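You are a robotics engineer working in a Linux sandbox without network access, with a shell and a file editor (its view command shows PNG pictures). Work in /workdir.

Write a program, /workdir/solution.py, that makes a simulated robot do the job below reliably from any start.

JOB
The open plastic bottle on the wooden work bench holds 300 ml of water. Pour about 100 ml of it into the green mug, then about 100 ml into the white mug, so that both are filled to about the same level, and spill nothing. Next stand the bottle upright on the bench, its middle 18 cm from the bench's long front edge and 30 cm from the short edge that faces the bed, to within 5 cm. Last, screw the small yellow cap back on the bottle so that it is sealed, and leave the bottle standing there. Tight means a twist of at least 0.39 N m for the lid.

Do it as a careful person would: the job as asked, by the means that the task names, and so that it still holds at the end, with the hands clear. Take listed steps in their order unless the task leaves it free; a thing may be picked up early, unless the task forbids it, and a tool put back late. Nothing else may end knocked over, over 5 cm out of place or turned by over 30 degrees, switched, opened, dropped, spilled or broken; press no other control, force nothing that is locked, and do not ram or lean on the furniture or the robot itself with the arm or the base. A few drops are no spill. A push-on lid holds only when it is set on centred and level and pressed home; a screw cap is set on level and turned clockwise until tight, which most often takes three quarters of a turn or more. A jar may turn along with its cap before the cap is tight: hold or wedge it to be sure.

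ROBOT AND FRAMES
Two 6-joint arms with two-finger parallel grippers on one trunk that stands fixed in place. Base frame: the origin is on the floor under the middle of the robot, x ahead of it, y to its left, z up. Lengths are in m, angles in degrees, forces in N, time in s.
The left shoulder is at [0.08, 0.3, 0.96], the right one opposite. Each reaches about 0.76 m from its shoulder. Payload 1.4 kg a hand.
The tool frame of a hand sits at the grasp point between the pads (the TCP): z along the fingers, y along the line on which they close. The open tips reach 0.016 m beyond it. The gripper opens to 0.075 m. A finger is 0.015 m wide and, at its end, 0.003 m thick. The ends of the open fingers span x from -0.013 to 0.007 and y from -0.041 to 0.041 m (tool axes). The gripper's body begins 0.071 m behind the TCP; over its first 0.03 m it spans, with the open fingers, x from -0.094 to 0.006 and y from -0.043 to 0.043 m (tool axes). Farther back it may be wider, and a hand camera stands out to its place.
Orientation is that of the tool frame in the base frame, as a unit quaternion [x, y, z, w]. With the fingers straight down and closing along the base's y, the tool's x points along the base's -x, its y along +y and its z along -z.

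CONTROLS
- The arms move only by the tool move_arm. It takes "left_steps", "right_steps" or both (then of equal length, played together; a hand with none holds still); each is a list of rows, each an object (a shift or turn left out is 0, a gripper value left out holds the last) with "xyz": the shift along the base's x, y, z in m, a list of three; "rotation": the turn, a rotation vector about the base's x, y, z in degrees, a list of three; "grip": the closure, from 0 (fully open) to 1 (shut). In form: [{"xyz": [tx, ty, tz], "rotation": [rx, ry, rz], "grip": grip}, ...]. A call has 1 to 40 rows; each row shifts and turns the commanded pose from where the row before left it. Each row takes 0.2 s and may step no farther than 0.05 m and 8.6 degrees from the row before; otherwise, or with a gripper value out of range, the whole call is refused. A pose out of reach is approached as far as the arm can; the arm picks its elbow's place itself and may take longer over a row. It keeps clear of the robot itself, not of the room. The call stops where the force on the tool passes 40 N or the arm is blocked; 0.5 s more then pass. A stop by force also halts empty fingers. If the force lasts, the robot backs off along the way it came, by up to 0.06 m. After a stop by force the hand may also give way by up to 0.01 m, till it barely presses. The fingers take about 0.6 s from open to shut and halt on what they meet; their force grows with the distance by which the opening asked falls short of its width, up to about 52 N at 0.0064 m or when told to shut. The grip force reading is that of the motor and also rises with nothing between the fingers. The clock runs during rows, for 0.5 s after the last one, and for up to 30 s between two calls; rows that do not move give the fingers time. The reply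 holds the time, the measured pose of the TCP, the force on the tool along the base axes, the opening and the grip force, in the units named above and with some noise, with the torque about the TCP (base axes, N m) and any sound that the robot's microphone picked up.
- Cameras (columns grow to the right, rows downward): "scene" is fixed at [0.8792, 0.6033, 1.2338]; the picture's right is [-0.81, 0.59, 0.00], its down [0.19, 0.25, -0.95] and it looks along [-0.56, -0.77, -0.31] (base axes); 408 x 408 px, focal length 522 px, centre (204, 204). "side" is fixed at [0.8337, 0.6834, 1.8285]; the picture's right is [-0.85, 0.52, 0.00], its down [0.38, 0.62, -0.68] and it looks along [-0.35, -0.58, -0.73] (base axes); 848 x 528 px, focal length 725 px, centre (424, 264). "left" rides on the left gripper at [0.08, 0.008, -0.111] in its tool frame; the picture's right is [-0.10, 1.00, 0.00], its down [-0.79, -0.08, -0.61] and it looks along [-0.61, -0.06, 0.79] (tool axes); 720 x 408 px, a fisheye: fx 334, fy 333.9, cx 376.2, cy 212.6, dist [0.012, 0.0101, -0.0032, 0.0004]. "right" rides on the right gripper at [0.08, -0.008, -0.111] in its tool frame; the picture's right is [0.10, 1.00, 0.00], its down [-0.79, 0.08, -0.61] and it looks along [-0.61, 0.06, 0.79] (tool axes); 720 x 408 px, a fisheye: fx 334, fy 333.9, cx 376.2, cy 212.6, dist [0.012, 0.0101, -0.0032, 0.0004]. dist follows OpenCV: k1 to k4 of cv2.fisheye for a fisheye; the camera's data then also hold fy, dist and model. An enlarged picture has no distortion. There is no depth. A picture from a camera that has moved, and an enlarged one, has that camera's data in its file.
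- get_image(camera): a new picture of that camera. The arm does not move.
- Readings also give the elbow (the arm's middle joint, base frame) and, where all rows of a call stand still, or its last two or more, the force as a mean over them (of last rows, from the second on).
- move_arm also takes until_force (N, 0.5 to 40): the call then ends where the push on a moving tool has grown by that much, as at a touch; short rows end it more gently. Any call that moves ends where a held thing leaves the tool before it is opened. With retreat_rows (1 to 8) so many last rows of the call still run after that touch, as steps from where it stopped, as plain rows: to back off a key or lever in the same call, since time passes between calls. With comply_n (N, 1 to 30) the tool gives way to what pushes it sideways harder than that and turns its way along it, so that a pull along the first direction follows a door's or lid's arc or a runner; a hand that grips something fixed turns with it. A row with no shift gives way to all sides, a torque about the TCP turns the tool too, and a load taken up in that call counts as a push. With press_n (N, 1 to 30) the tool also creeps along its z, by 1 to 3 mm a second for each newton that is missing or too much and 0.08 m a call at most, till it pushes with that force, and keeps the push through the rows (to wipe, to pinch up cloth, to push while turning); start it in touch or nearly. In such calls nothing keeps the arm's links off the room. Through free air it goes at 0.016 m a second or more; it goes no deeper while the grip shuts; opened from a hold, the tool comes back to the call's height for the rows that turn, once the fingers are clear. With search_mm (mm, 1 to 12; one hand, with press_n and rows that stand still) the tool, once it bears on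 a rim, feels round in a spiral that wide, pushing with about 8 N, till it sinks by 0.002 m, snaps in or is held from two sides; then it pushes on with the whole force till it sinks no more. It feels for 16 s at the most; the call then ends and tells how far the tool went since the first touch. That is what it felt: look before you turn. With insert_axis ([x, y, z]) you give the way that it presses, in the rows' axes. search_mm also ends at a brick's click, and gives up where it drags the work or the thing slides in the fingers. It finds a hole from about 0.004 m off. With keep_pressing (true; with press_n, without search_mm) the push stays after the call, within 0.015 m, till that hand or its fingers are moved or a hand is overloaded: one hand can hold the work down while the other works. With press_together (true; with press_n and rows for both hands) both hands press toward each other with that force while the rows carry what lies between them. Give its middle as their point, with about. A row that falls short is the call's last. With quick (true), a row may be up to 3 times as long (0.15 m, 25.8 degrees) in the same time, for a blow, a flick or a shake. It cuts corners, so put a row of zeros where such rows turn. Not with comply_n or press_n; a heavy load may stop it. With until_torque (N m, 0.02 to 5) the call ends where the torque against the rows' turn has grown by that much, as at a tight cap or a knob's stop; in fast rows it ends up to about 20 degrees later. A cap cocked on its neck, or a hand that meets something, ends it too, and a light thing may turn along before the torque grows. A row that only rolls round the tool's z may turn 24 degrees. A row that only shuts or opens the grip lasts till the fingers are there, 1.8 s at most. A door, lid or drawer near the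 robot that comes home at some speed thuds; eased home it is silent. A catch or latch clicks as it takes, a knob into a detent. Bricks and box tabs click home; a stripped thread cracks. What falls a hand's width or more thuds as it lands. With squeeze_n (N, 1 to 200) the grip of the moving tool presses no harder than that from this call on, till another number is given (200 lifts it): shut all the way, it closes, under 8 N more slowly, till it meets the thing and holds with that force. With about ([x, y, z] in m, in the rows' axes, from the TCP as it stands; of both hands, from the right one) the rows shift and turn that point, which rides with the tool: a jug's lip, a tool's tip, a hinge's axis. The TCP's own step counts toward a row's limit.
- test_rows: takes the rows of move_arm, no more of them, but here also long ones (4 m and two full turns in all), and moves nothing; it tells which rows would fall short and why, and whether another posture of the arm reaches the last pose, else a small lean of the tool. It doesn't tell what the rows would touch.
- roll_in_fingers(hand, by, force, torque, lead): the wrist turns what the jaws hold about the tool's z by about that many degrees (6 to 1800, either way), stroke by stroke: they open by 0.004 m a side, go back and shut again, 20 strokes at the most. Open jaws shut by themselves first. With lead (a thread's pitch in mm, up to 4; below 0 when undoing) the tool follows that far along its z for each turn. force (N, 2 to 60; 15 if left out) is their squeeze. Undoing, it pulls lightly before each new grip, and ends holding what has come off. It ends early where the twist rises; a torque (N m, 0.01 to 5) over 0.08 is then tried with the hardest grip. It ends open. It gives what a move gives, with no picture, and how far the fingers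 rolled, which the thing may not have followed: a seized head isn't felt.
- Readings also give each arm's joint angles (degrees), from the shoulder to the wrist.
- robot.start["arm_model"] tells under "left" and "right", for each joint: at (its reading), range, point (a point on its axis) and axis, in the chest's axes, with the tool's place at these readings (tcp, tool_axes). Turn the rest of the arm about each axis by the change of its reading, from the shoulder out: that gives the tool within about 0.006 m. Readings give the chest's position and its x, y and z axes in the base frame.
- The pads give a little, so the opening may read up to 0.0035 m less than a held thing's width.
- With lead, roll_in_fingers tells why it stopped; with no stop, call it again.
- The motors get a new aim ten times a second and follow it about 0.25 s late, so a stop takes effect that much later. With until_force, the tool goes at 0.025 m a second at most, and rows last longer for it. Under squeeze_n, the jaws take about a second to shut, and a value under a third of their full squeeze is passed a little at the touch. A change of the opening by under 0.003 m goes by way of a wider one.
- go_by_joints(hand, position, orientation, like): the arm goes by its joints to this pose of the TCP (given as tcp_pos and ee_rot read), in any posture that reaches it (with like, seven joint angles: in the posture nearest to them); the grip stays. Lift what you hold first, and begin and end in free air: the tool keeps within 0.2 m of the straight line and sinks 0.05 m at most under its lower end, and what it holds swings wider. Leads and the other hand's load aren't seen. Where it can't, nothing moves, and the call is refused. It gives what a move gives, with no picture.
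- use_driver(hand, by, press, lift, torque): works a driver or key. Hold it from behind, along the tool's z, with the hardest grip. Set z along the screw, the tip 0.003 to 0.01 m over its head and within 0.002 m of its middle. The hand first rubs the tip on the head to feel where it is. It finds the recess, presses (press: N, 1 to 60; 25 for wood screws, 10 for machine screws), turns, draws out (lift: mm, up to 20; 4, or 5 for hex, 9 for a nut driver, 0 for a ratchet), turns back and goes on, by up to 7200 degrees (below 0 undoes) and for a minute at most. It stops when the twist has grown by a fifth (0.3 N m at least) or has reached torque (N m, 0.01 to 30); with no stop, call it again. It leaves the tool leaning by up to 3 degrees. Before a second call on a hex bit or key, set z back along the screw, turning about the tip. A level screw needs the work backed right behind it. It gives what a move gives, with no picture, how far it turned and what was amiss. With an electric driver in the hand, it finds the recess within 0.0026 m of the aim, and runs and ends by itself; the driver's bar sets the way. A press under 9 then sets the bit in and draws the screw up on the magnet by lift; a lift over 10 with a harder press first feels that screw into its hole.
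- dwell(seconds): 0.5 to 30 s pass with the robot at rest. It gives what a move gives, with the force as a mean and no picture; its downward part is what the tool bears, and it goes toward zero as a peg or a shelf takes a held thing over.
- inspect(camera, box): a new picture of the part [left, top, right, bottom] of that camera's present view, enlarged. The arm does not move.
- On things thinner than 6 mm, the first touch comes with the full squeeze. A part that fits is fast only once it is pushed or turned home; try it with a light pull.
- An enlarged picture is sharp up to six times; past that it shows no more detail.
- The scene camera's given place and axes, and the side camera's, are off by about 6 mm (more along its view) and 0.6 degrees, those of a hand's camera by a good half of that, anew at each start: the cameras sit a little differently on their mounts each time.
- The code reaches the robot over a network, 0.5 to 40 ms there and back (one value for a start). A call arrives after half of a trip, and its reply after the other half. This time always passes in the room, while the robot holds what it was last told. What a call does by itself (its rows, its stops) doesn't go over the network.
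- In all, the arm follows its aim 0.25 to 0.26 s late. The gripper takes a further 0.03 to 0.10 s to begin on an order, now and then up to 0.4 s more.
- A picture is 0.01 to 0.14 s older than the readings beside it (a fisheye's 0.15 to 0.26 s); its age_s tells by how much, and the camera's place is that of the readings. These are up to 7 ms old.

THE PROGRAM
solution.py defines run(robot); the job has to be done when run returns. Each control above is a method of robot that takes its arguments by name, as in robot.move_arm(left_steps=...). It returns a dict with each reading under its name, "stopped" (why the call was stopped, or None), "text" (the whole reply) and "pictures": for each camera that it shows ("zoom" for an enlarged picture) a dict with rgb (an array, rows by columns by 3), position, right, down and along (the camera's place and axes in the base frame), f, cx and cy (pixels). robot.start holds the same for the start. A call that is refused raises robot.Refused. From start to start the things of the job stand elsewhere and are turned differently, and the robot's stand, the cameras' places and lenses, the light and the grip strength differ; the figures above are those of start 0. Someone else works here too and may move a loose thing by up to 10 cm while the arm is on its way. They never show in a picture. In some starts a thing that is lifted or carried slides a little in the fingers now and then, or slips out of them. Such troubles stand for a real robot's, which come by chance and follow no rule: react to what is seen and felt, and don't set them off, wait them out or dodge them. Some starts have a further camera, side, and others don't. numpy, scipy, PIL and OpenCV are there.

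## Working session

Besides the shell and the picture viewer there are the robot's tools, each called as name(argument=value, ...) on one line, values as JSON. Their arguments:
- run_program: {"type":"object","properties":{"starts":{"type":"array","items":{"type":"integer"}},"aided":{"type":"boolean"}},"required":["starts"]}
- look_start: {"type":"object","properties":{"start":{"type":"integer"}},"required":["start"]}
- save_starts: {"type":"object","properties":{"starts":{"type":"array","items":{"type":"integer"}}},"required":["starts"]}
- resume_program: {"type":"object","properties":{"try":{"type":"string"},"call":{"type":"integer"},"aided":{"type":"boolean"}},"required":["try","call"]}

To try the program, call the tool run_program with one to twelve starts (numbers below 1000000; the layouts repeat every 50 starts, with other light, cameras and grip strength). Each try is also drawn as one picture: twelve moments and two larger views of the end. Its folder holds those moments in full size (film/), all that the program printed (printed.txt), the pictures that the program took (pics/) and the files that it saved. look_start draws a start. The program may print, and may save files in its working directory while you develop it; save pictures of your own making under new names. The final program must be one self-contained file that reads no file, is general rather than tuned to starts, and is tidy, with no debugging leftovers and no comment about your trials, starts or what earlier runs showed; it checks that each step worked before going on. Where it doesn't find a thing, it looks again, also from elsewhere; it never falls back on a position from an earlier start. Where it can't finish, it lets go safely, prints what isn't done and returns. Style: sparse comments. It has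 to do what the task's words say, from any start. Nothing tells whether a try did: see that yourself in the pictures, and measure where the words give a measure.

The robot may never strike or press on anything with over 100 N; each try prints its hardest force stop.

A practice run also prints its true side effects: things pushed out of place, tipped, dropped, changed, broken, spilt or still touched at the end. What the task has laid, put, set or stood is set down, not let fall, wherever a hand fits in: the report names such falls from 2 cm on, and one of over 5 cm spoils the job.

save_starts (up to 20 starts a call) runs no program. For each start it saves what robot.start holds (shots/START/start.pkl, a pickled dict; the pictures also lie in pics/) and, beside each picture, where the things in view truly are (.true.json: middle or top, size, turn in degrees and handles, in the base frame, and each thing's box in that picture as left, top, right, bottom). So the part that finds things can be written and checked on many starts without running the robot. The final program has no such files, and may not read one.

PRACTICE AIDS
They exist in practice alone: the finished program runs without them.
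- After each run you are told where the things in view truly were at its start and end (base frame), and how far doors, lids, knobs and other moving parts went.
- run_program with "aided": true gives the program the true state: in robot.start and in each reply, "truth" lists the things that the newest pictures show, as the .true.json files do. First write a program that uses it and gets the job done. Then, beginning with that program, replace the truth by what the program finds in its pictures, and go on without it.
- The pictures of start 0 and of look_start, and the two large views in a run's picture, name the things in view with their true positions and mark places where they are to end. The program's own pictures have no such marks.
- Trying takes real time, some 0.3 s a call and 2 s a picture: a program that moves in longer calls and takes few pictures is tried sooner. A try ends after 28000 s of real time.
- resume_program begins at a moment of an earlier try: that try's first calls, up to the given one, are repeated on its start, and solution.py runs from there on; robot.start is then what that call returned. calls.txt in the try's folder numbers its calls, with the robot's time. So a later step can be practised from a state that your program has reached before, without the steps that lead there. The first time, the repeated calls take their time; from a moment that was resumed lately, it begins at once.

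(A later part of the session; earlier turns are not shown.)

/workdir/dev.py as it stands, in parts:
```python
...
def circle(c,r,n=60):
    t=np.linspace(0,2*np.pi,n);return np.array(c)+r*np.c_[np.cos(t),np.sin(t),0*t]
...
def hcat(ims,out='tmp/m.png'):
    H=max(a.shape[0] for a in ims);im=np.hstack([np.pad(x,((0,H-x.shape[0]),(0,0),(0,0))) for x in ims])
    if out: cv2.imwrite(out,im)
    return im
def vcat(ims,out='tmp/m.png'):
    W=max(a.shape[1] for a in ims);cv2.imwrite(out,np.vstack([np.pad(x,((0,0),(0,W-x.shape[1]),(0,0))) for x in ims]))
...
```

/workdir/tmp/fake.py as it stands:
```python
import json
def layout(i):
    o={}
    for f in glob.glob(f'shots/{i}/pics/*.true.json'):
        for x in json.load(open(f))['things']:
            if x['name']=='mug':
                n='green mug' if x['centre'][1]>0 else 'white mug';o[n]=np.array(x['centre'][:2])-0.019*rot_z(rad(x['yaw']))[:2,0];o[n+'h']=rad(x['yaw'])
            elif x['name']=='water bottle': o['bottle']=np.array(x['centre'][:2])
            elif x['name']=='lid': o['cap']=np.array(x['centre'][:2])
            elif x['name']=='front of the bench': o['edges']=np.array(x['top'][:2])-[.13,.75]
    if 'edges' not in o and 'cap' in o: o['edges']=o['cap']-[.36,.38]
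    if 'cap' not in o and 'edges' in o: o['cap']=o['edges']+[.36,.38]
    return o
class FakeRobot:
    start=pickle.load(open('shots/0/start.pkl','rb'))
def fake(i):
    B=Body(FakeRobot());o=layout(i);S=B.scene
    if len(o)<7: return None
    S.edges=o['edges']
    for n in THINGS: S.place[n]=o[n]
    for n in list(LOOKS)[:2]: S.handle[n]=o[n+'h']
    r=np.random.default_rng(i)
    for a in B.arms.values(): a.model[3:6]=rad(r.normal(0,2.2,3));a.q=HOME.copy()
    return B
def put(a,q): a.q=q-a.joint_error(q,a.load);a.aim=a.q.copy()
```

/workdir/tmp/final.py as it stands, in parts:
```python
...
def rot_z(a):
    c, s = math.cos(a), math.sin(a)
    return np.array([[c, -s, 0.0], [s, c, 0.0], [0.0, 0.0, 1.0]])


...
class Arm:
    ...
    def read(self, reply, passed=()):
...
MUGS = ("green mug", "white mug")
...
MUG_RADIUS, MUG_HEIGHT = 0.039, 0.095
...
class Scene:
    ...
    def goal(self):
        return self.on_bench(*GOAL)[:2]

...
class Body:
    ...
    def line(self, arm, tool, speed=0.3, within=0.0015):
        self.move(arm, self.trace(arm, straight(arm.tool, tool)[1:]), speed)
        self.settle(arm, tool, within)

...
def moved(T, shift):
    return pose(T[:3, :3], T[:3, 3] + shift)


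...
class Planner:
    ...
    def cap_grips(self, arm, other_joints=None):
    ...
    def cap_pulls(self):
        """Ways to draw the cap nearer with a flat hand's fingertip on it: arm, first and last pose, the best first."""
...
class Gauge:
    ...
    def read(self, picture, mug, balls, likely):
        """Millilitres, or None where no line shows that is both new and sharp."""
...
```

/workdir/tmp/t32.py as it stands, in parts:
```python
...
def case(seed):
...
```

run_program(starts=[13834,1883,13260,7203,11318,11645,18025,5423,10367,15043,18950,18277])

```text
start 13834: the program ran to its end; ended at 501 s after 433 calls; force stops 0; side effects: none; picture: runs/031_start13834/film.png
truly, at the start (base frame, m): water bottle middle [0.497, -0.085, 0.866], turned -71.0 degrees; mug middle [0.349, 0.254, 0.807], turned 150.0 degrees; mug middle [0.376, -0.16, 0.807], turned 22.0 degrees; front of the bench top [0.41, 0.45, 0.76], turned -90.0 degrees; purple sleep mask middle [0.651, 0.28, 0.763], its own corners [[0.619, 0.355, 0.763], [0.591, 0.224, 0.763], [0.678, 0.208, 0.763], [0.705, 0.335, 0.763]], 91% lying open; lid middle [0.64, 0.08, 0.766], turned -90.0 degrees; purple sleep mask middle [0.646, 0.55, 0.763], its own corners [[0.59, 0.61, 0.763], [0.609, 0.478, 0.763], [0.696, 0.491, 0.763], [0.678, 0.62, 0.763]], 91% lying open; blue sleep mask middle [0.798, 0.217, 0.768], its own corners [[0.847, 0.219, 0.763], [0.847, 0.219, 0.768], [0.762, 0.24, 0.768], [0.762, 0.241, 0.763]], 46% lying open
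truly, at the end (base frame, m): water bottle middle [0.463, 0.006, 0.866], turned -95.0 degrees; mug middle [0.349, 0.254, 0.807], turned 150.0 degrees; mug middle [0.376, -0.16, 0.807], turned 22.0 degrees; front of the bench top [0.41, 0.45, 0.76], turned -90.0 degrees; lid middle [0.463, 0.006, 0.97], turned -7.0 degrees
truly, parts that move: upper mask drawer slides from 0 (shut) to 170 (open) mm: 0 at the start, 0 to 0 on the way, 0 at the end; lower mask drawer slides from 0 (shut) to 170 (open) mm: 0 at the start, 0 to 0 on the way, 0 at the end
The green mug holds about 100 ml, going by its waterline.
The white mug holds about 99 ml, going by its waterline.
The cap is tight, at a twist of about 0.71 N m.
The bottle stands 0.1 cm from its place.

start 1883: the program ran to its end; ended at 416 s after 378 calls; force stops 0; side effects: none; picture: runs/031_start1883/film.png
truly, at the start (base frame, m): water bottle middle [0.53, 0.117, 0.866], turned 12.0 degrees; mug middle [0.467, 0.237, 0.807], turned 83.0 degrees; mug middle [0.453, -0.213, 0.807], turned -88.0 degrees; front of the bench top [0.41, 0.45, 0.76], turned -90.0 degrees; purple sleep mask middle [0.651, 0.28, 0.763], its own corners [[0.619, 0.355, 0.763], [0.591, 0.224, 0.763], [0.678, 0.208, 0.763], [0.705, 0.335, 0.763]], 91% lying open; lid middle [0.64, 0.08, 0.766], turned -90.0 degrees; purple sleep mask middle [0.646, 0.55, 0.763], its own corners [[0.59, 0.61, 0.763], [0.609, 0.478, 0.763], [0.696, 0.491, 0.763], [0.678, 0.62, 0.763]], 91% lying open; blue sleep mask middle [0.798, 0.217, 0.768], its own corners [[0.847, 0.219, 0.763], [0.847, 0.219, 0.768], [0.762, 0.24, 0.768], [0.762, 0.241, 0.763]], 46% lying open
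truly, at the end (base frame, m): water bottle middle [0.46, 0.005, 0.866], turned 7.0 degrees; mug middle [0.467, 0.237, 0.807], turned 83.0 degrees; mug middle [0.453, -0.213, 0.807], turned -88.0 degrees; front of the bench top [0.41, 0.45, 0.76], turned -90.0 degrees; lid middle [0.46, 0.005, 0.97], turned -42.0 degrees
truly, parts that move: upper mask drawer slides from 0 (shut) to 170 (open) mm: 0 at the start, 0 to 0 on the way, 0 at the end; lower mask drawer slides from 0 (shut) to 170 (open) mm: 0 at the start, 0 to 0 on the way, 0 at the end
The green mug holds about 100 ml, going by its waterline.
The white mug holds about 96 ml, going by its waterline.
The cap is tight, at a twist of about 0.70 N m.
The bottle stands 0.4 cm from its place.

start 13260: the program ran to its end; ended at 400 s after 380 calls; force stops 0; side effects: none; picture: runs/031_start13260/film.png
truly, at the start (base frame, m): water bottle middle [0.563, 0.071, 0.866], turned -37.0 degrees; mug middle [0.477, 0.252, 0.807], turned 98.0 degrees; mug middle [0.571, -0.222, 0.807], turned 59.0 degrees; front of the bench top [0.46, 0.4, 0.76], turned -90.0 degrees; purple sleep mask middle [0.701, 0.23, 0.763], its own corners [[0.669, 0.305, 0.763], [0.641, 0.174, 0.763], [0.728, 0.158, 0.763], [0.755, 0.285, 0.763]], 91% lying open; purple sleep mask middle [0.696, 0.5, 0.763], its own corners [[0.64, 0.56, 0.763], [0.659, 0.428, 0.763], [0.746, 0.441, 0.763], [0.728, 0.57, 0.763]], 91% lying open; lid middle [0.69, 0.03, 0.766], turned -90.0 degrees
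truly, at the end (base frame, m): water bottle middle [0.514, -0.051, 0.866], turned -44.0 degrees; mug middle [0.477, 0.252, 0.807], turned 98.0 degrees; mug middle [0.571, -0.222, 0.807], turned 59.0 degrees; front of the bench top [0.46, 0.4, 0.76], turned -90.0 degrees; lid middle [0.514, -0.051, 0.97], turned -20.0 degrees
truly, parts that move: right bench drawer slides from 0 (shut) to 390 (open) mm: 0 at the start, 0 to 0 on the way, 0 at the end; upper mask drawer slides from 0 (shut) to 170 (open) mm: 0 at the start, 0 to 0 on the way, 0 at the end; lower mask drawer slides from 0 (shut) to 170 (open) mm: 0 at the start, 0 to 0 on the way, 0 at the end
The green mug holds about 96 ml, going by its waterline.
The white mug holds about 96 ml, going by its waterline.
The cap is tight, at a twist of about 0.70 N m.
The bottle stands 0.5 cm from its place.

start 7203: the program ran to its end; ended at 420 s after 391 calls; force stops 0; side effects: none; picture: runs/031_start7203/film.png
truly, at the start (base frame, m): water bottle middle [0.53, -0.094, 0.866], turned -13.0 degrees; mug middle [0.442, 0.212, 0.807], turned -139.0 degrees; mug middle [0.585, -0.218, 0.807], turned -91.0 degrees; front of the bench top [0.46, 0.45, 0.76], turned -90.0 degrees; purple sleep mask middle [0.701, 0.28, 0.763], its own corners [[0.669, 0.355, 0.763], [0.641, 0.224, 0.763], [0.728, 0.208, 0.763], [0.755, 0.335, 0.763]], 91% lying open; lid middle [0.69, 0.08, 0.766], turned -90.0 degrees; purple sleep mask middle [0.696, 0.55, 0.763], its own corners [[0.64, 0.61, 0.763], [0.659, 0.478, 0.763], [0.746, 0.491, 0.763], [0.728, 0.62, 0.763]], 91% lying open
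truly, at the end (base frame, m): water bottle middle [0.509, 0.003, 0.866], turned 23.0 degrees; mug middle [0.442, 0.212, 0.807], turned -139.0 degrees; mug middle [0.585, -0.218, 0.807], turned -91.0 degrees; front of the bench top [0.46, 0.45, 0.76], turned -90.0 degrees; lid middle [0.509, 0.003, 0.97], turned -28.0 degrees
truly, parts that move: right bench drawer slides from 0 (shut) to 390 (open) mm: 0 at the start, 0 to 0 on the way, 0 at the end; upper mask drawer slides from 0 (shut) to 170 (open) mm: 0 at the start, 0 to 0 on the way, 0 at the end; lower mask drawer slides from 0 (shut) to 170 (open) mm: 0 at the start, 0 to 0 on the way, 0 at the end
The green mug holds about 100 ml, going by its waterline.
The white mug holds about 94 ml, going by its waterline.
The cap is tight, at a twist of about 0.74 N m.
The bottle stands 0.1 cm from its place.

start 11318: the program ran to its end; ended at 430 s after 399 calls; force stops 0; side effects: none; picture: runs/031_start11318/film.png
truly, at the start (base frame, m): water bottle middle [0.444, 0.077, 0.866], turned -59.0 degrees; mug middle [0.411, 0.238, 0.807], turned -67.0 degrees; mug middle [0.406, -0.183, 0.807], turned -94.0 degrees; front of the bench top [0.36, 0.45, 0.76], turned -90.0 degrees; purple sleep mask middle [0.601, 0.28, 0.763], its own corners [[0.569, 0.355, 0.763], [0.541, 0.224, 0.763], [0.628, 0.208, 0.763], [0.655, 0.335, 0.763]], 91% lying open; lid middle [0.59, 0.08, 0.766], turned -90.0 degrees; purple sleep mask middle [0.596, 0.55, 0.763], its own corners [[0.54, 0.61, 0.763], [0.559, 0.478, 0.763], [0.646, 0.491, 0.763], [0.628, 0.62, 0.763]], 91% lying open; blue sleep mask middle [0.748, 0.217, 0.768], its own corners [[0.797, 0.219, 0.763], [0.797, 0.219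, 0.768], [0.712, 0.24, 0.768], [0.712, 0.241, 0.763]], 46% lying open
truly, at the end (base frame, m): water bottle middle [0.41, -0.003, 0.866], turned -92.0 degrees; mug middle [0.411, 0.238, 0.807], turned -67.0 degrees; mug middle [0.406, -0.183, 0.807], turned -94.0 degrees; front of the bench top [0.36, 0.45, 0.76], turned -90.0 degrees; lid middle [0.41, -0.003, 0.97], turned -50.0 degrees
truly, parts that move: upper mask drawer slides from 0 (shut) to 170 (open) mm: 0 at the start, 0 to 0 on the way, 0 at the end; lower mask drawer slides from 0 (shut) to 170 (open) mm: 0 at the start, 0 to 0 on the way, 0 at the end
The green mug holds about 101 ml, going by its waterline.
The white mug holds about 103 ml, going by its waterline.
The cap is tight, at a twist of about 0.70 N m.
The bottle stands 0.4 cm from its place.

start 11645: the program ran to its end; ended at 445 s after 381 calls; force stops 0; side effects: none; picture: runs/031_start11645/film.png
truly, at the start (base frame, m): water bottle middle [0.446, -0.12, 0.866], turned 167.0 degrees; mug middle [0.467, 0.086, 0.807], turned 103.0 degrees; mug middle [0.365, -0.253, 0.807], turned -90.0 degrees; front of the bench top [0.36, 0.4, 0.76], turned -90.0 degrees; purple sleep mask middle [0.601, 0.23, 0.763], its own corners [[0.569, 0.305, 0.763], [0.541, 0.174, 0.763], [0.628, 0.158, 0.763], [0.655, 0.285, 0.763]], 91% lying open; purple sleep mask middle [0.596, 0.5, 0.763], its own corners [[0.54, 0.56, 0.763], [0.559, 0.428, 0.763], [0.646, 0.441, 0.763], [0.628, 0.57, 0.763]], 91% lying open; lid middle [0.59, 0.03, 0.766], turned -90.0 degrees; blue sleep mask middle [0.748, 0.167, 0.768], its own corners [[0.797, 0.169, 0.763], [0.797, 0.169, 0.768], [0.712, 0.19, 0.768], [0.712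, 0.191, 0.763]], 46% lying open; lint roller middle [0.75, 0.59, 0.786], turned -86.0 degrees
truly, at the end (base frame, m): water bottle middle [0.419, -0.053, 0.866], turned 165.0 degrees; mug middle [0.467, 0.086, 0.807], turned 103.0 degrees; mug middle [0.365, -0.253, 0.807], turned -90.0 degrees; front of the bench top [0.36, 0.4, 0.76], turned -90.0 degrees; lid middle [0.419, -0.053, 0.97], turned 28.0 degrees
truly, parts that move: upper mask drawer slides from 0 (shut) to 170 (open) mm: 0 at the start, 0 to 0 on the way, 0 at the end; lower mask drawer slides from 0 (shut) to 170 (open) mm: 0 at the start, 0 to 0 on the way, 0 at the end
The green mug holds about 96 ml, going by its waterline.
The white mug holds about 103 ml, going by its waterline.
The cap is tight, at a twist of about 0.75 N m.
The bottle stands 1.0 cm from its place.

start 18025: the program ran to its end; ended at 408 s after 380 calls; force stops 0; side effects: none; picture: runs/031_start18025/film.png
truly, at the start (base frame, m): water bottle middle [0.579, -0.064, 0.866], turned 98.0 degrees; mug middle [0.505, 0.277, 0.807], turned 160.0 degrees; mug middle [0.465, -0.184, 0.807], turned 108.0 degrees; front of the bench top [0.46, 0.45, 0.76], turned -90.0 degrees; purple sleep mask middle [0.701, 0.28, 0.763], its own corners [[0.669, 0.355, 0.763], [0.641, 0.224, 0.763], [0.728, 0.208, 0.763], [0.755, 0.335, 0.763]], 91% lying open; lid middle [0.69, 0.08, 0.766], turned -90.0 degrees; purple sleep mask middle [0.696, 0.55, 0.763], its own corners [[0.64, 0.61, 0.763], [0.659, 0.478, 0.763], [0.746, 0.491, 0.763], [0.728, 0.62, 0.763]], 91% lying open
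truly, at the end (base frame, m): water bottle middle [0.516, 0.002, 0.866], turned 90.0 degrees; mug middle [0.505, 0.277, 0.807], turned 160.0 degrees; mug middle [0.465, -0.184, 0.807], turned 108.0 degrees; front of the bench top [0.46, 0.45, 0.76], turned -90.0 degrees; lid middle [0.516, 0.002, 0.97], turned -34.0 degrees
truly, parts that move: right bench drawer slides from 0 (shut) to 390 (open) mm: 0 at the start, 0 to 0 on the way, 0 at the end; upper mask drawer slides from 0 (shut) to 170 (open) mm: 0 at the start, 0 to 0 on the way, 0 at the end; lower mask drawer slides from 0 (shut) to 170 (open) mm: 0 at the start, 0 to 0 on the way, 0 at the end
The green mug holds about 102 ml, going by its waterline.
The white mug holds about 102 ml, going by its waterline.
The cap is tight, at a twist of about 0.70 N m.
The bottle stands 0.5 cm from its place.

start 5423: the program ran to its end; ended at 409 s after 377 calls; force stops 0; side effects: none; picture: runs/031_start5423/film.png
truly, at the start (base frame, m): water bottle middle [0.536, -0.122, 0.866], turned 53.0 degrees; mug middle [0.447, 0.224, 0.807], turned 110.0 degrees; mug middle [0.449, -0.319, 0.807], turned 162.0 degrees; front of the bench top [0.41, 0.35, 0.76], turned -90.0 degrees; purple sleep mask middle [0.651, 0.18, 0.763], its own corners [[0.619, 0.255, 0.763], [0.591, 0.124, 0.763], [0.678, 0.108, 0.763], [0.705, 0.235, 0.763]], 91% lying open; purple sleep mask middle [0.646, 0.45, 0.763], its own corners [[0.59, 0.51, 0.763], [0.609, 0.378, 0.763], [0.696, 0.391, 0.763], [0.678, 0.52, 0.763]], 91% lying open; lid middle [0.64, -0.02, 0.766], turned -90.0 degrees
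truly, at the end (base frame, m): water bottle middle [0.464, -0.104, 0.866], turned 32.0 degrees; mug middle [0.447, 0.224, 0.807], turned 110.0 degrees; mug middle [0.449, -0.319, 0.807], turned 162.0 degrees; front of the bench top [0.41, 0.35, 0.76], turned -90.0 degrees; lid middle [0.464, -0.104, 0.97], turned -26.0 degrees
truly, parts that move: upper mask drawer slides from 0 (shut) to 170 (open) mm: 0 at the start, 0 to 0 on the way, 0 at the end; lower mask drawer slides from 0 (shut) to 170 (open) mm: 0 at the start, 0 to 0 on the way, 0 at the end
The green mug holds about 100 ml, going by its waterline.
The white mug holds about 95 ml, going by its waterline.
The cap is tight, at a twist of about 0.74 N m.
The bottle stands 0.8 cm from its place.

start 10367: the program ran to its end; ended at 438 s after 394 calls; force stops 0; side effects: none; picture: runs/031_start10367/film.png
truly, at the start (base frame, m): water bottle middle [0.491, 0.089, 0.866], turned -44.0 degrees; mug middle [0.353, 0.172, 0.807], turned -124.0 degrees; mug middle [0.482, -0.235, 0.807], turned 137.0 degrees; front of the bench top [0.41, 0.45, 0.76], turned -90.0 degrees; purple sleep mask middle [0.651, 0.28, 0.763], its own corners [[0.619, 0.355, 0.763], [0.591, 0.224, 0.763], [0.678, 0.208, 0.763], [0.705, 0.335, 0.763]], 91% lying open; lid middle [0.64, 0.08, 0.766], turned -90.0 degrees; purple sleep mask middle [0.646, 0.55, 0.763], its own corners [[0.59, 0.61, 0.763], [0.609, 0.478, 0.763], [0.696, 0.491, 0.763], [0.678, 0.62, 0.763]], 91% lying open; blue sleep mask middle [0.798, 0.217, 0.768], its own corners [[0.847, 0.219, 0.763], [0.847, 0.219, 0.768], [0.762, 0.24, 0.768], [0.762, 0.241, 0.763]], 46% lying open
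truly, at the end (base frame, m): water bottle middle [0.463, -0.003, 0.866], turned -49.0 degrees; mug middle [0.443, 0.183, 0.807], turned -117.0 degrees; mug middle [0.482, -0.235, 0.807], turned 137.0 degrees; front of the bench top [0.41, 0.45, 0.76], turned -90.0 degrees; lid middle [0.463, -0.003, 0.97], turned -48.0 degrees
truly, parts that move: upper mask drawer slides from 0 (shut) to 170 (open) mm: 0 at the start, 0 to 0 on the way, 0 at the end; lower mask drawer slides from 0 (shut) to 170 (open) mm: 0 at the start, 0 to 0 on the way, 0 at the end
Trouble: the green mug does not show where it was.
The green mug holds about 97 ml, going by its waterline.
The white mug holds about 96 ml, going by its waterline.
The cap is tight, at a twist of about 0.68 N m.
The bottle stands 0.6 cm from its place.

start 15043: the program ran to its end; ended at 481 s after 417 calls; force stops 0; side effects: none; picture: runs/031_start15043/film.png
truly, at the start (base frame, m): water bottle middle [0.493, -0.101, 0.866], turned 5.0 degrees; mug middle [0.402, 0.183, 0.807], turned 108.0 degrees; mug middle [0.439, -0.216, 0.807], turned -137.0 degrees; front of the bench top [0.41, 0.45, 0.76], turned -90.0 degrees; purple sleep mask middle [0.651, 0.28, 0.763], its own corners [[0.619, 0.355, 0.763], [0.591, 0.224, 0.763], [0.678, 0.208, 0.763], [0.705, 0.335, 0.763]], 91% lying open; lid middle [0.64, 0.08, 0.766], turned -90.0 degrees; purple sleep mask middle [0.646, 0.55, 0.763], its own corners [[0.59, 0.61, 0.763], [0.609, 0.478, 0.763], [0.696, 0.491, 0.763], [0.678, 0.62, 0.763]], 91% lying open; blue sleep mask middle [0.798, 0.217, 0.768], its own corners [[0.847, 0.219, 0.763], [0.847, 0.219, 0.768], [0.762, 0.24, 0.768], [0.762, 0.241, 0.763]],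 46% lying open
truly, at the end (base frame, m): water bottle middle [0.46, 0.002, 0.866], turned 78.0 degrees; mug middle [0.402, 0.183, 0.807], turned 108.0 degrees; mug middle [0.396, -0.182, 0.807], turned -139.0 degrees; front of the bench top [0.41, 0.45, 0.76], turned -90.0 degrees; lid middle [0.46, 0.002, 0.97], turned -28.0 degrees
truly, parts that move: right bench drawer slides from 0 (shut) to 390 (open) mm: 0 at the start, 0 to 0 on the way, 0 at the end; upper mask drawer slides from 0 (shut) to 170 (open) mm: 0 at the start, 0 to 0 on the way, 0 at the end; lower mask drawer slides from 0 (shut) to 170 (open) mm: 0 at the start, 0 to 0 on the way, 0 at the end
Trouble: the white mug does not show where it was.
The green mug holds about 100 ml, going by its waterline.
The white mug holds about 101 ml, going by its waterline.
The cap is tight, at a twist of about 0.73 N m.
The bottle stands 0.2 cm from its place.

start 18950: the program ran to its end; ended at 451 s after 410 calls; force stops 0; side effects: none; picture: runs/031_start18950/film.png
truly, at the start (base frame, m): water bottle middle [0.532, -0.08, 0.866], turned -166.0 degrees; mug middle [0.434, 0.155, 0.807], turned -171.0 degrees; mug middle [0.403, -0.247, 0.807], turned -35.0 degrees; front of the bench top [0.41, 0.45, 0.76], turned -90.0 degrees; purple sleep mask middle [0.651, 0.28, 0.763], its own corners [[0.619, 0.355, 0.763], [0.591, 0.224, 0.763], [0.678, 0.208, 0.763], [0.705, 0.335, 0.763]], 91% lying open; lid middle [0.64, 0.08, 0.766], turned -90.0 degrees; purple sleep mask middle [0.646, 0.55, 0.763], its own corners [[0.59, 0.61, 0.763], [0.609, 0.478, 0.763], [0.696, 0.491, 0.763], [0.678, 0.62, 0.763]], 91% lying open; blue sleep mask middle [0.798,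 0.217, 0.768], its own corners [[0.847, 0.219, 0.763], [0.847, 0.219, 0.768], [0.762, 0.24, 0.768], [0.762, 0.241, 0.763]], 46% lying open
truly, at the end (base frame, m): water bottle middle [0.465, -0.001, 0.866], turned -164.0 degrees; mug middle [0.434, 0.155, 0.807], turned -171.0 degrees; mug middle [0.403, -0.247, 0.807], turned -35.0 degrees; front of the bench top [0.41, 0.45, 0.76], turned -90.0 degrees; lid middle [0.465, -0.001, 0.97], turned -13.0 degrees
truly, parts that move: upper mask drawer slides from 0 (shut) to 170 (open) mm: 0 at the start, 0 to 0 on the way, 0 at the end; lower mask drawer slides from 0 (shut) to 170 (open) mm: 0 at the start, 0 to 0 on the way, 0 at the end
The green mug holds about 96 ml, going by its waterline.
The white mug holds about 101 ml, going by its waterline.
The cap is tight, at a twist of about 0.74 N m.
The bottle stands 0.3 cm from its place.

start 18277: the program ran to its end; ended at 424 s after 381 calls; force stops 0; side effects: none; picture: runs/031_start18277/film.png
truly, at the start (base frame, m): water bottle middle [0.535, -0.083, 0.866], turned 150.0 degrees; mug middle [0.356, 0.266, 0.807], turned 116.0 degrees; mug middle [0.54, -0.263, 0.807], turned -14.0 degrees; front of the bench top [0.41, 0.4, 0.76], turned -90.0 degrees; purple sleep mask middle [0.651, 0.23, 0.763], its own corners [[0.619, 0.305, 0.763], [0.591, 0.174, 0.763], [0.678, 0.158, 0.763], [0.705, 0.285, 0.763]], 91% lying open; purple sleep mask middle [0.646, 0.5, 0.763], its own corners [[0.59, 0.56, 0.763], [0.609, 0.428, 0.763], [0.696, 0.441, 0.763], [0.678, 0.57, 0.763]], 91% lying open; lid middle [0.64, 0.03, 0.766], turned -90.0 degrees; blue sleep mask middle [0.798, 0.167, 0.768], its own corners [[0.847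, 0.169, 0.763], [0.847, 0.169, 0.768], [0.762, 0.19, 0.768], [0.762, 0.191, 0.763]], 46% lying open
truly, at the end (base frame, m): water bottle middle [0.458, -0.053, 0.866], turned 148.0 degrees; mug middle [0.356, 0.266, 0.807], turned 116.0 degrees; mug middle [0.54, -0.263, 0.807], turned -14.0 degrees; front of the bench top [0.41, 0.4, 0.76], turned -90.0 degrees; lid middle [0.458, -0.053, 0.97], turned -37.0 degrees
truly, parts that move: upper mask drawer slides from 0 (shut) to 170 (open) mm: 0 at the start, 0 to 0 on the way, 0 at the end; lower mask drawer slides from 0 (shut) to 170 (open) mm: 0 at the start, 0 to 0 on the way, 0 at the end
The green mug holds about 99 ml, going by its waterline.
The white mug holds about 97 ml, going by its waterline.
The cap is tight, at a twist of about 0.71 N m.
The bottle stands 0.5 cm from its place.
```

save_starts(starts=[13834,1883,13260,7203,11318,11645,18025,5423,10367,15043,18950,18277])

```text
shots/13834: start.pkl, pics/000_scene.true.json, pics/000_right.true.json, pics/000_left.true.json, pics/000_side.true.json
shots/1883: start.pkl, pics/000_scene.true.json, pics/000_right.true.json, pics/000_left.true.json, pics/000_side.true.json
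shots/13260: start.pkl, pics/000_scene.true.json, pics/000_right.true.json, pics/000_left.true.json, pics/000_side.true.json
shots/7203: start.pkl, pics/000_scene.true.json, pics/000_right.true.json, pics/000_left.true.json, pics/000_side.true.json
shots/11318: start.pkl, pics/000_scene.true.json, pics/000_right.true.json, pics/000_left.true.json, pics/000_side.true.json
shots/11645: start.pkl, pics/000_scene.true.json, pics/000_right.true.json, pics/000_left.true.json, pics/000_side.true.json
shots/18025: start.pkl, pics/000_scene.true.json, pics/000_right.true.json, pics/000_left.true.json, pics/000_side.true.json
shots/5423: start.pkl, pics/000_scene.true.json, pics/000_right.true.json, pics/000_left.true.json, pics/000_side.true.json
shots/10367: start.pkl, pics/000_scene.true.json, pics/000_right.true.json, pics/000_left.true.json, pics/000_side.true.json
shots/15043: start.pkl, pics/000_scene.true.json, pics/000_right.true.json, pics/000_left.true.json, pics/000_side.true.json
shots/18950: start.pkl, pics/000_scene.true.json, pics/000_right.true.json, pics/000_left.true.json, pics/000_side.true.json
shots/18277: start.pkl, pics/000_scene.true.json, pics/000_right.true.json, pics/000_left.true.json, pics/000_side.true.json
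```

```bash
cd /workdir; cat tmp/f1.py; cat tmp/moved.txt; echo; ls runs/030_start13834 runs/031_start13834; cat runs/030_start13834/printed.txt; head -20 tmp/t31.py; wc -l tmp/mc0.txt; grep -hv '\[\]' tmp/mc0.txt
```

```text
# unaided runs: unwrap the mugs' walls after pouring (needs save_starts of the start) -> tmp/m.png, tracks -> tmp/m2.png
import json
exec(open('dev.py').read());exec(open('tmp/fake.py').read())
say=lambda *a:0
MOVED={}
if os.path.exists('tmp/moved.txt'): MOVED=eval(open('tmp/moved.txt').read())
tiles=[];tracks=[]
for run in sys.argv[1:]:
    n=int(run.split('start')[1]);s=pickle.load(open(f'shots/{n}/start.pkl','rb'));arms={a:Arm(a,s) for a in SIDES}
    names=[l.split()[3] for l in open(run+'/calls.txt') if l[0].isdigit()]
    files=sorted((f for f in glob.glob(run+'/pics/*.png') if '/000_' not in f),key=lambda f:int(os.path.basename(f).split('_')[0]))
    ks=[k for k,x in enumerate(names) if x in('inspect','get_image')];assert len(ks)==len(files);F=dict(zip(ks,files))
    def data(f):
        d=json.load(open(f[:-4]+'.json'));d['rgb']=rgb(f);return d
    P=[]
    for i in range(0,18,2):
        D=[data(f) for f in files[i:i+2]]
        for a,d in zip(SIDES,D):
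            q=solve_joints(a,camera_pose(d)@inverse(arms[a].given_mount));A=arms[a];A.play=np.clip(A.play-(q-A.q),-JOINT_PLAY,JOINT_PLAY);A.q=q
        P+=[Picture(d,arms[a],arms[OTHER[a]]) for a,d in zip(SIDES,D)]
    S=calibrate(arms,P)
    ends=[k+2 for k in range(len(names)-3) if names[k:k+4]==['dwell','inspect','inspect','move_arm']]
    for k in ends:
        d=data(F[k]);best=(-1,)
        for a in SIDES:
          A=arms[a];G=camera_pose(d)
          # the zoom's axes are turned from the lens's: find a posture with this eye whose lens is a pure swing away
          from scipy.optimize import least_squares
          for name in MUGS:
            xy=np.array(MOVED.get((n,name),layout(n).get(name,S.place[name])))
            B=Body.__new__(Body);B.arms=arms;B.scene=S;PL=Planner(B)
            V=PL.views(A,apply(standing(xy),0.08*UP),(44,75),(0.17,0.5))
            if not V: continue
            def cost(v):
                C=forward(a,A.motor_angles(v[0]))@A.given_mount;return np.linalg.norm(C[:3,3]-G[:3,3])+0.05*abs(rot_log(C[:3,:3].T@G[:3,:3])[2])
            v=min(V,key=cost)
            if cost(v)>0.035: continue
            A.q=A.motor_angles(v[0]);arms[OTHER[a]].q=HOME.copy();p=Picture(d,A,arms[OTHER[a]],0.0)
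            for sh in grid((-.015,.016),(-.015,.016),.015):
                T,share,shown=fit_pose(name,standing(xy+sh),p,np.array([.003,.003,.001,.02,.02,.01]),0.01)
                if share>best[0]: best=(share,name,T,A,A.q.copy())
        if best[0]<0: print('lost',n,k);continue
        share,name,T,A,A.q=best
        H=np.arange(0.065,0.006,-0.0003);cols=[];first_r=None
        series=[j for j in ks if k-110<j<=k and 'zoom' in F[j] and np.linalg.norm(np.array(json.load(open(F[j][:-4]+'.json'))['position'])-d['position'])<0.004][3:]
        for j in series:
            p=Picture(data(F[j]),A,arms[OTHER[A.side]],0.0);wall,seen=inner_wall(T,p.eye,H[:,None],150)
            r=np.log(sample(p.smooth,p.project(wall))+4)@[1,0,-1]
            if first_r is None: first_r=r
            st=np.ma.array(-ndimage.gaussian_filter(r-first_r,(3,4),order=(1,0)),mask=~ndimage.minimum_filter(seen,(9,5)));cols.append(np.ma.median(st,axis=1).filled(0))
        r=ndimage.gaussian_filter(r,(2,2));lo,hi=np.percentile(r[seen],[8,88]);C=np.array(cols).T
        for g,out in(((r-lo)/(hi-lo)*seen,tiles),(cv2.resize(C/np.percentile(C,98.5),(150,len(H)),interpolation=cv2.INTER_NEAREST),tracks)):
            g=cv2.cvtColor((255*g.clip(0,1)).astype(np.uint8),cv2.COLOR_GRAY2BGR)
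            for v,col in((80,(0,160,255)),(100,(0,255,0)),(120,(0,160,255))):
                y=int(round((0.065-MUG_FLOOR-v/ML_PER_METRE)/0.0003));g[y,::6]=col;g[y,:12]=col;g[y,-12:]=col
            cv2.putText(g,f"{n} {name[0]} {share:.2f}",(2,12),0,0.42,(0,0,255));out.append(np.pad(g,((0,3),(0,3),(0,0)),constant_values=120))
for t,f in((tiles,'tmp/m.png'),(tracks,'tmp/m2.png')): vcat([hcat(t[i:i+8],None) for i in range(0,len(t),8)],f)
{(11652,'white mug'):(0.498,-0.080)}

runs/030_start13834:
calls.txt
film
film.png
pics
printed.txt
solution.py

runs/031_start13834:
calls.txt
film
film.png
pics
printed.txt
solution.py
Trouble: the white mug does not show where it was.
Trouble: the bottle is out of reach.
Trouble: the bottle is out of reach.
Trouble: the bottle is out of reach.
Trouble: the bottle is out of reach.
Trouble: the bottle is out of reach.
Trouble: the bottle is out of reach.
Trouble: the bottle is out of reach.
Trouble: the bottle is out of reach.
Trouble: the bottle is out of reach.
Trouble: the bottle is out of reach.
Trouble: the bottle is out of reach.
Giving up: the bottle is out of reach. Not done: pour into the green mug, pour into the white mug, stand the bottle at its place, screw the cap on.
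exec(open('dev.py').read());exec(open('tmp/fake.py').read())
B=fake(34);PL=Planner(B);S=B.scene
for a in B.arms.values(): a.model[:]=0
S.place['white mug']=np.array([0.4,-0.113])-0.019*rot_z(rad(22))[:2,0];xy=S.place['bottle']
for a in B.arms.values():
    print(a.side,len(PL.bottle_grips(a,xy,CARRYING)),deg(a.bearing(xy)))
    for turn in range(-100,101,10):
        o=[]
        for hold in CARRYING+[bottle_hold(0.55,GRIP_HEIGHT)]:
            T=turned(standing(xy),a.bearing(xy)+rad(turn))@inverse(hold);r=[]
            for pl in [(0,0),(0,0.03),(0.045,0),(0.085,0.02),(0.035,0.035),(0.085,0.05),(0.03,0.16)]:
                q=a.joints_for(backed_off(T,*pl));r.append('   --  ' if q is None else f"{deg(B.reserve(a,q)):3.0f}/{1000*B.clearance(a,q,['bottle','other arm'],0.075):3.0f}")
            o.append(' '.join(r))
        print(f'{turn:4d}',' | '.join(o[:2]))
318 tmp/mc0.txt
111 FAIL <white mug g8> r92 P P gap32 ['the goal is out of reach.'] 21s
141 FAIL <green mug g9> r92 P l92 P gap32 ['the goal is out of reach.'] 20s
170 FAIL <green mug g7> r92 P P gap14 ["the bottle's place is not free."] 10s
213 ok r92 <white mug g14> P r92 P r72 gap9 ['this grip gives no way to pour into the white mug.'] 31s
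229 FAIL r92 P P r72 <green mug g10> gap27 ['no pull.'] 9s
280 FAIL r92 P l92 P <green mug g10> gap14 ['no pull.'] 19s
313 FAIL <green mug g6> gap1000 ['the bottle is out of reach.'] 21s
330 FAIL r92 P <green mug g18> l92 P gap14 ['no pull.'] 11s
```

```bash
cd /workdir && python3 - <<'EOF'
import math
def ax(x,y,t): return (round(x-0.019*math.cos(math.radians(t)),4),round(y-0.019*math.sin(math.radians(t)),4))
d={(11652,'white mug'):(0.498,-0.080),(10367,'green mug'):ax(.443,.183,-117),(15043,'white mug'):ax(.396,-.182,-139)}
open('tmp/moved.txt','w').write(repr(d))
EOF
time python3 tmp/f1.py runs/031*
```

```text
real	1m55.115s
user	1m53.260s
sys	0m1.568s
```

View /workdir/tmp/m2.png

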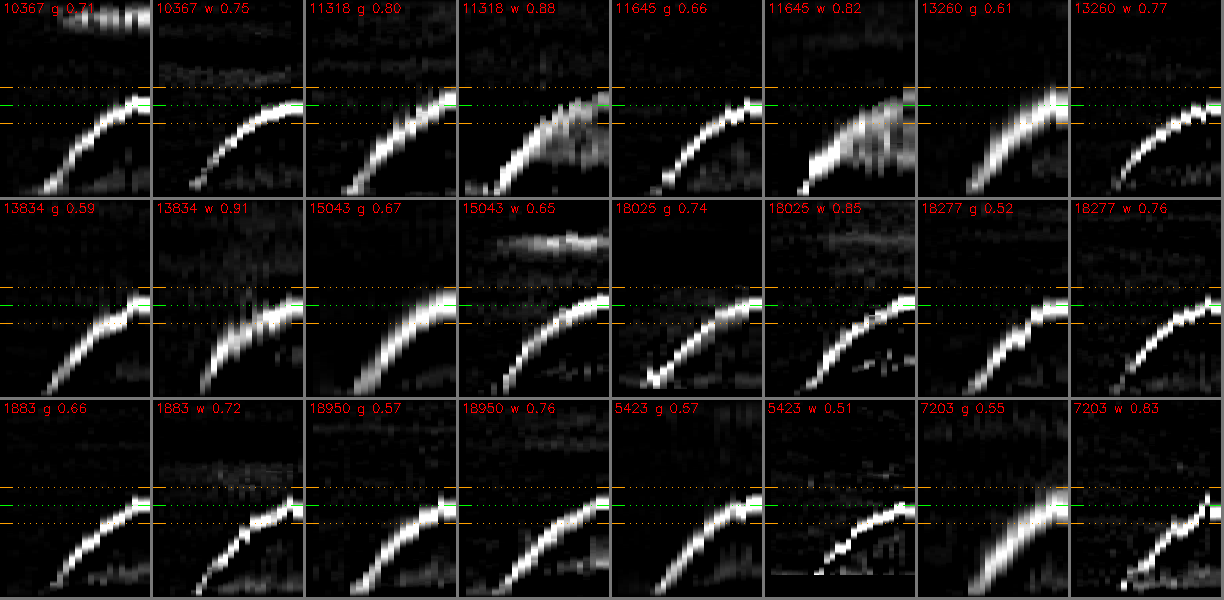

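View /workdir/tmp/m.png

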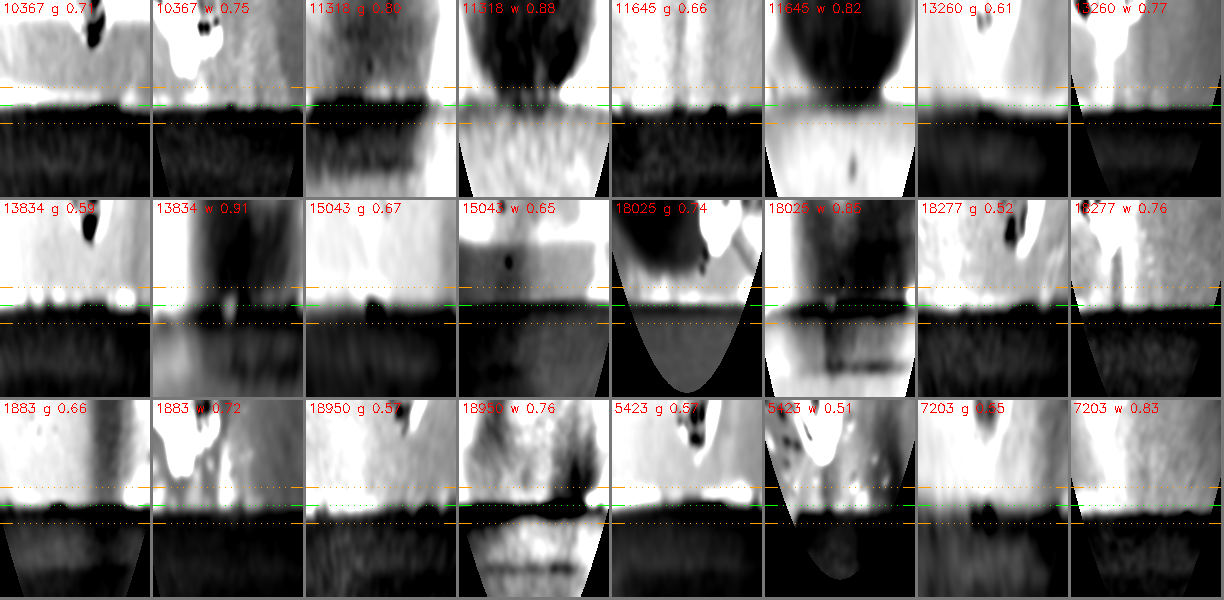

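View /workdir/runs/031_start10367/film.png

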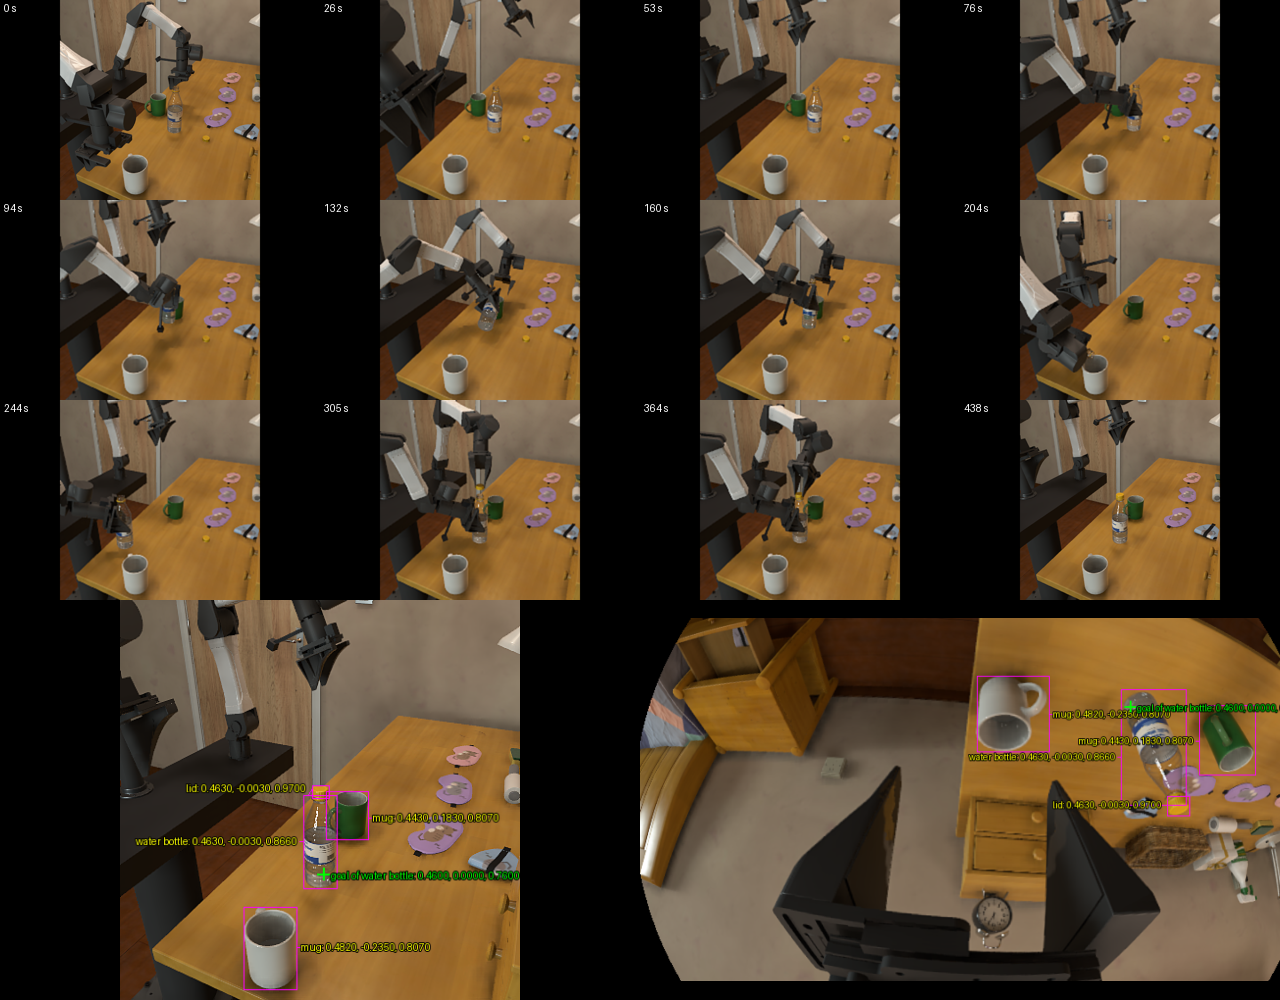

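```bash
cd /workdir && cat > tmp/t33.py <<'EOF'
import sys
seeds=[int(x) for x in sys.argv[1:]];sys.argv=sys.argv[:1]
__name__='x';exec(open('tmp/t32.py').read())
ims=[]
for s in seeds:
    job=case(s);S=job.scene;PL=job.planner
    im=np.full((330,380,3),255,np.uint8);px=lambda p:(int(190-(p[1]-S.goal[1])*550),int(330-(p[0]-0.18)*550))
    for n,p in S.place.items():
        cv2.circle(im,px(p),int(550*{'bottle':.031,'cap':.016}.get(n,MUG_RADIUS)),{'bottle':(255,0,0),'cap':(0,200,255),'green mug':(0,160,0)}.get(n,(99,99,99)),2)
        if n in MUGS: cv2.circle(im,px(p+0.058*rot_z(S.handle[n])[:2,0]),11,(0,0,0),1)
    cv2.circle(im,px(S.goal),27,(0,0,255),1);cv2.line(im,px([S.edges[0],1]),px([S.edges[0],-1]),(0,0,0))
    for y in (.3,-.3): cv2.line(im,px([.08,y]),px([.22,y]),(255,0,255),3)
    cv2.putText(im,str(s),(3,15),0,.5,(0,0,0));ims.append(im)
    b=S.place.pop('bottle',None);print('   without bottle: grips',[len(PL.cap_grips(a)) for a in job.arms],'pulls',len(PL.cap_pulls()),S.edges)
vcat([hcat(ims[i:i+4],None) for i in range(0,len(ims),4)])
EOF
python3 tmp/t33.py 29 229 280 330 111 141 170 313
```

```text
29 FAIL r92 <green mug g17> P P gap27 ['no pull.'] 10s
   without bottle: grips [0, 0] pulls 23 [ 0.33 -0.35]
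229 FAIL r92 P P r72 <green mug g10> gap27 ['no pull.'] 7s
   without bottle: grips [0, 0] pulls 0 [ 0.33 -0.35]
280 FAIL r92 P l92 P <green mug g10> gap14 ['no pull.'] 14s
   without bottle: grips [0, 0] pulls 0 [ 0.33 -0.35]
330 FAIL r92 P <green mug g18> l92 P gap14 ['no pull.'] 9s
   without bottle: grips [0, 0] pulls 15 [ 0.33 -0.35]
111 FAIL <white mug g8> r92 P P gap32 ['the goal is out of reach.'] 15s
   without bottle: grips [113, 166] pulls 139 [ 0.28 -0.4 ]
141 FAIL <green mug g9> r92 P l92 P gap32 ['the goal is out of reach.'] 14s
   without bottle: grips [140, 28] pulls 23 [ 0.28 -0.3 ]
170 FAIL <green mug g7> r92 P P gap14 ["the bottle's place is not free."] 8s
   without bottle: grips [102, 56] pulls 9 [ 0.28 -0.35]
313 FAIL <green mug g6> gap1000 ['the bottle is out of reach.'] 18s
   without bottle: grips [56, 0] pulls 3 [ 0.33 -0.3 ]
```

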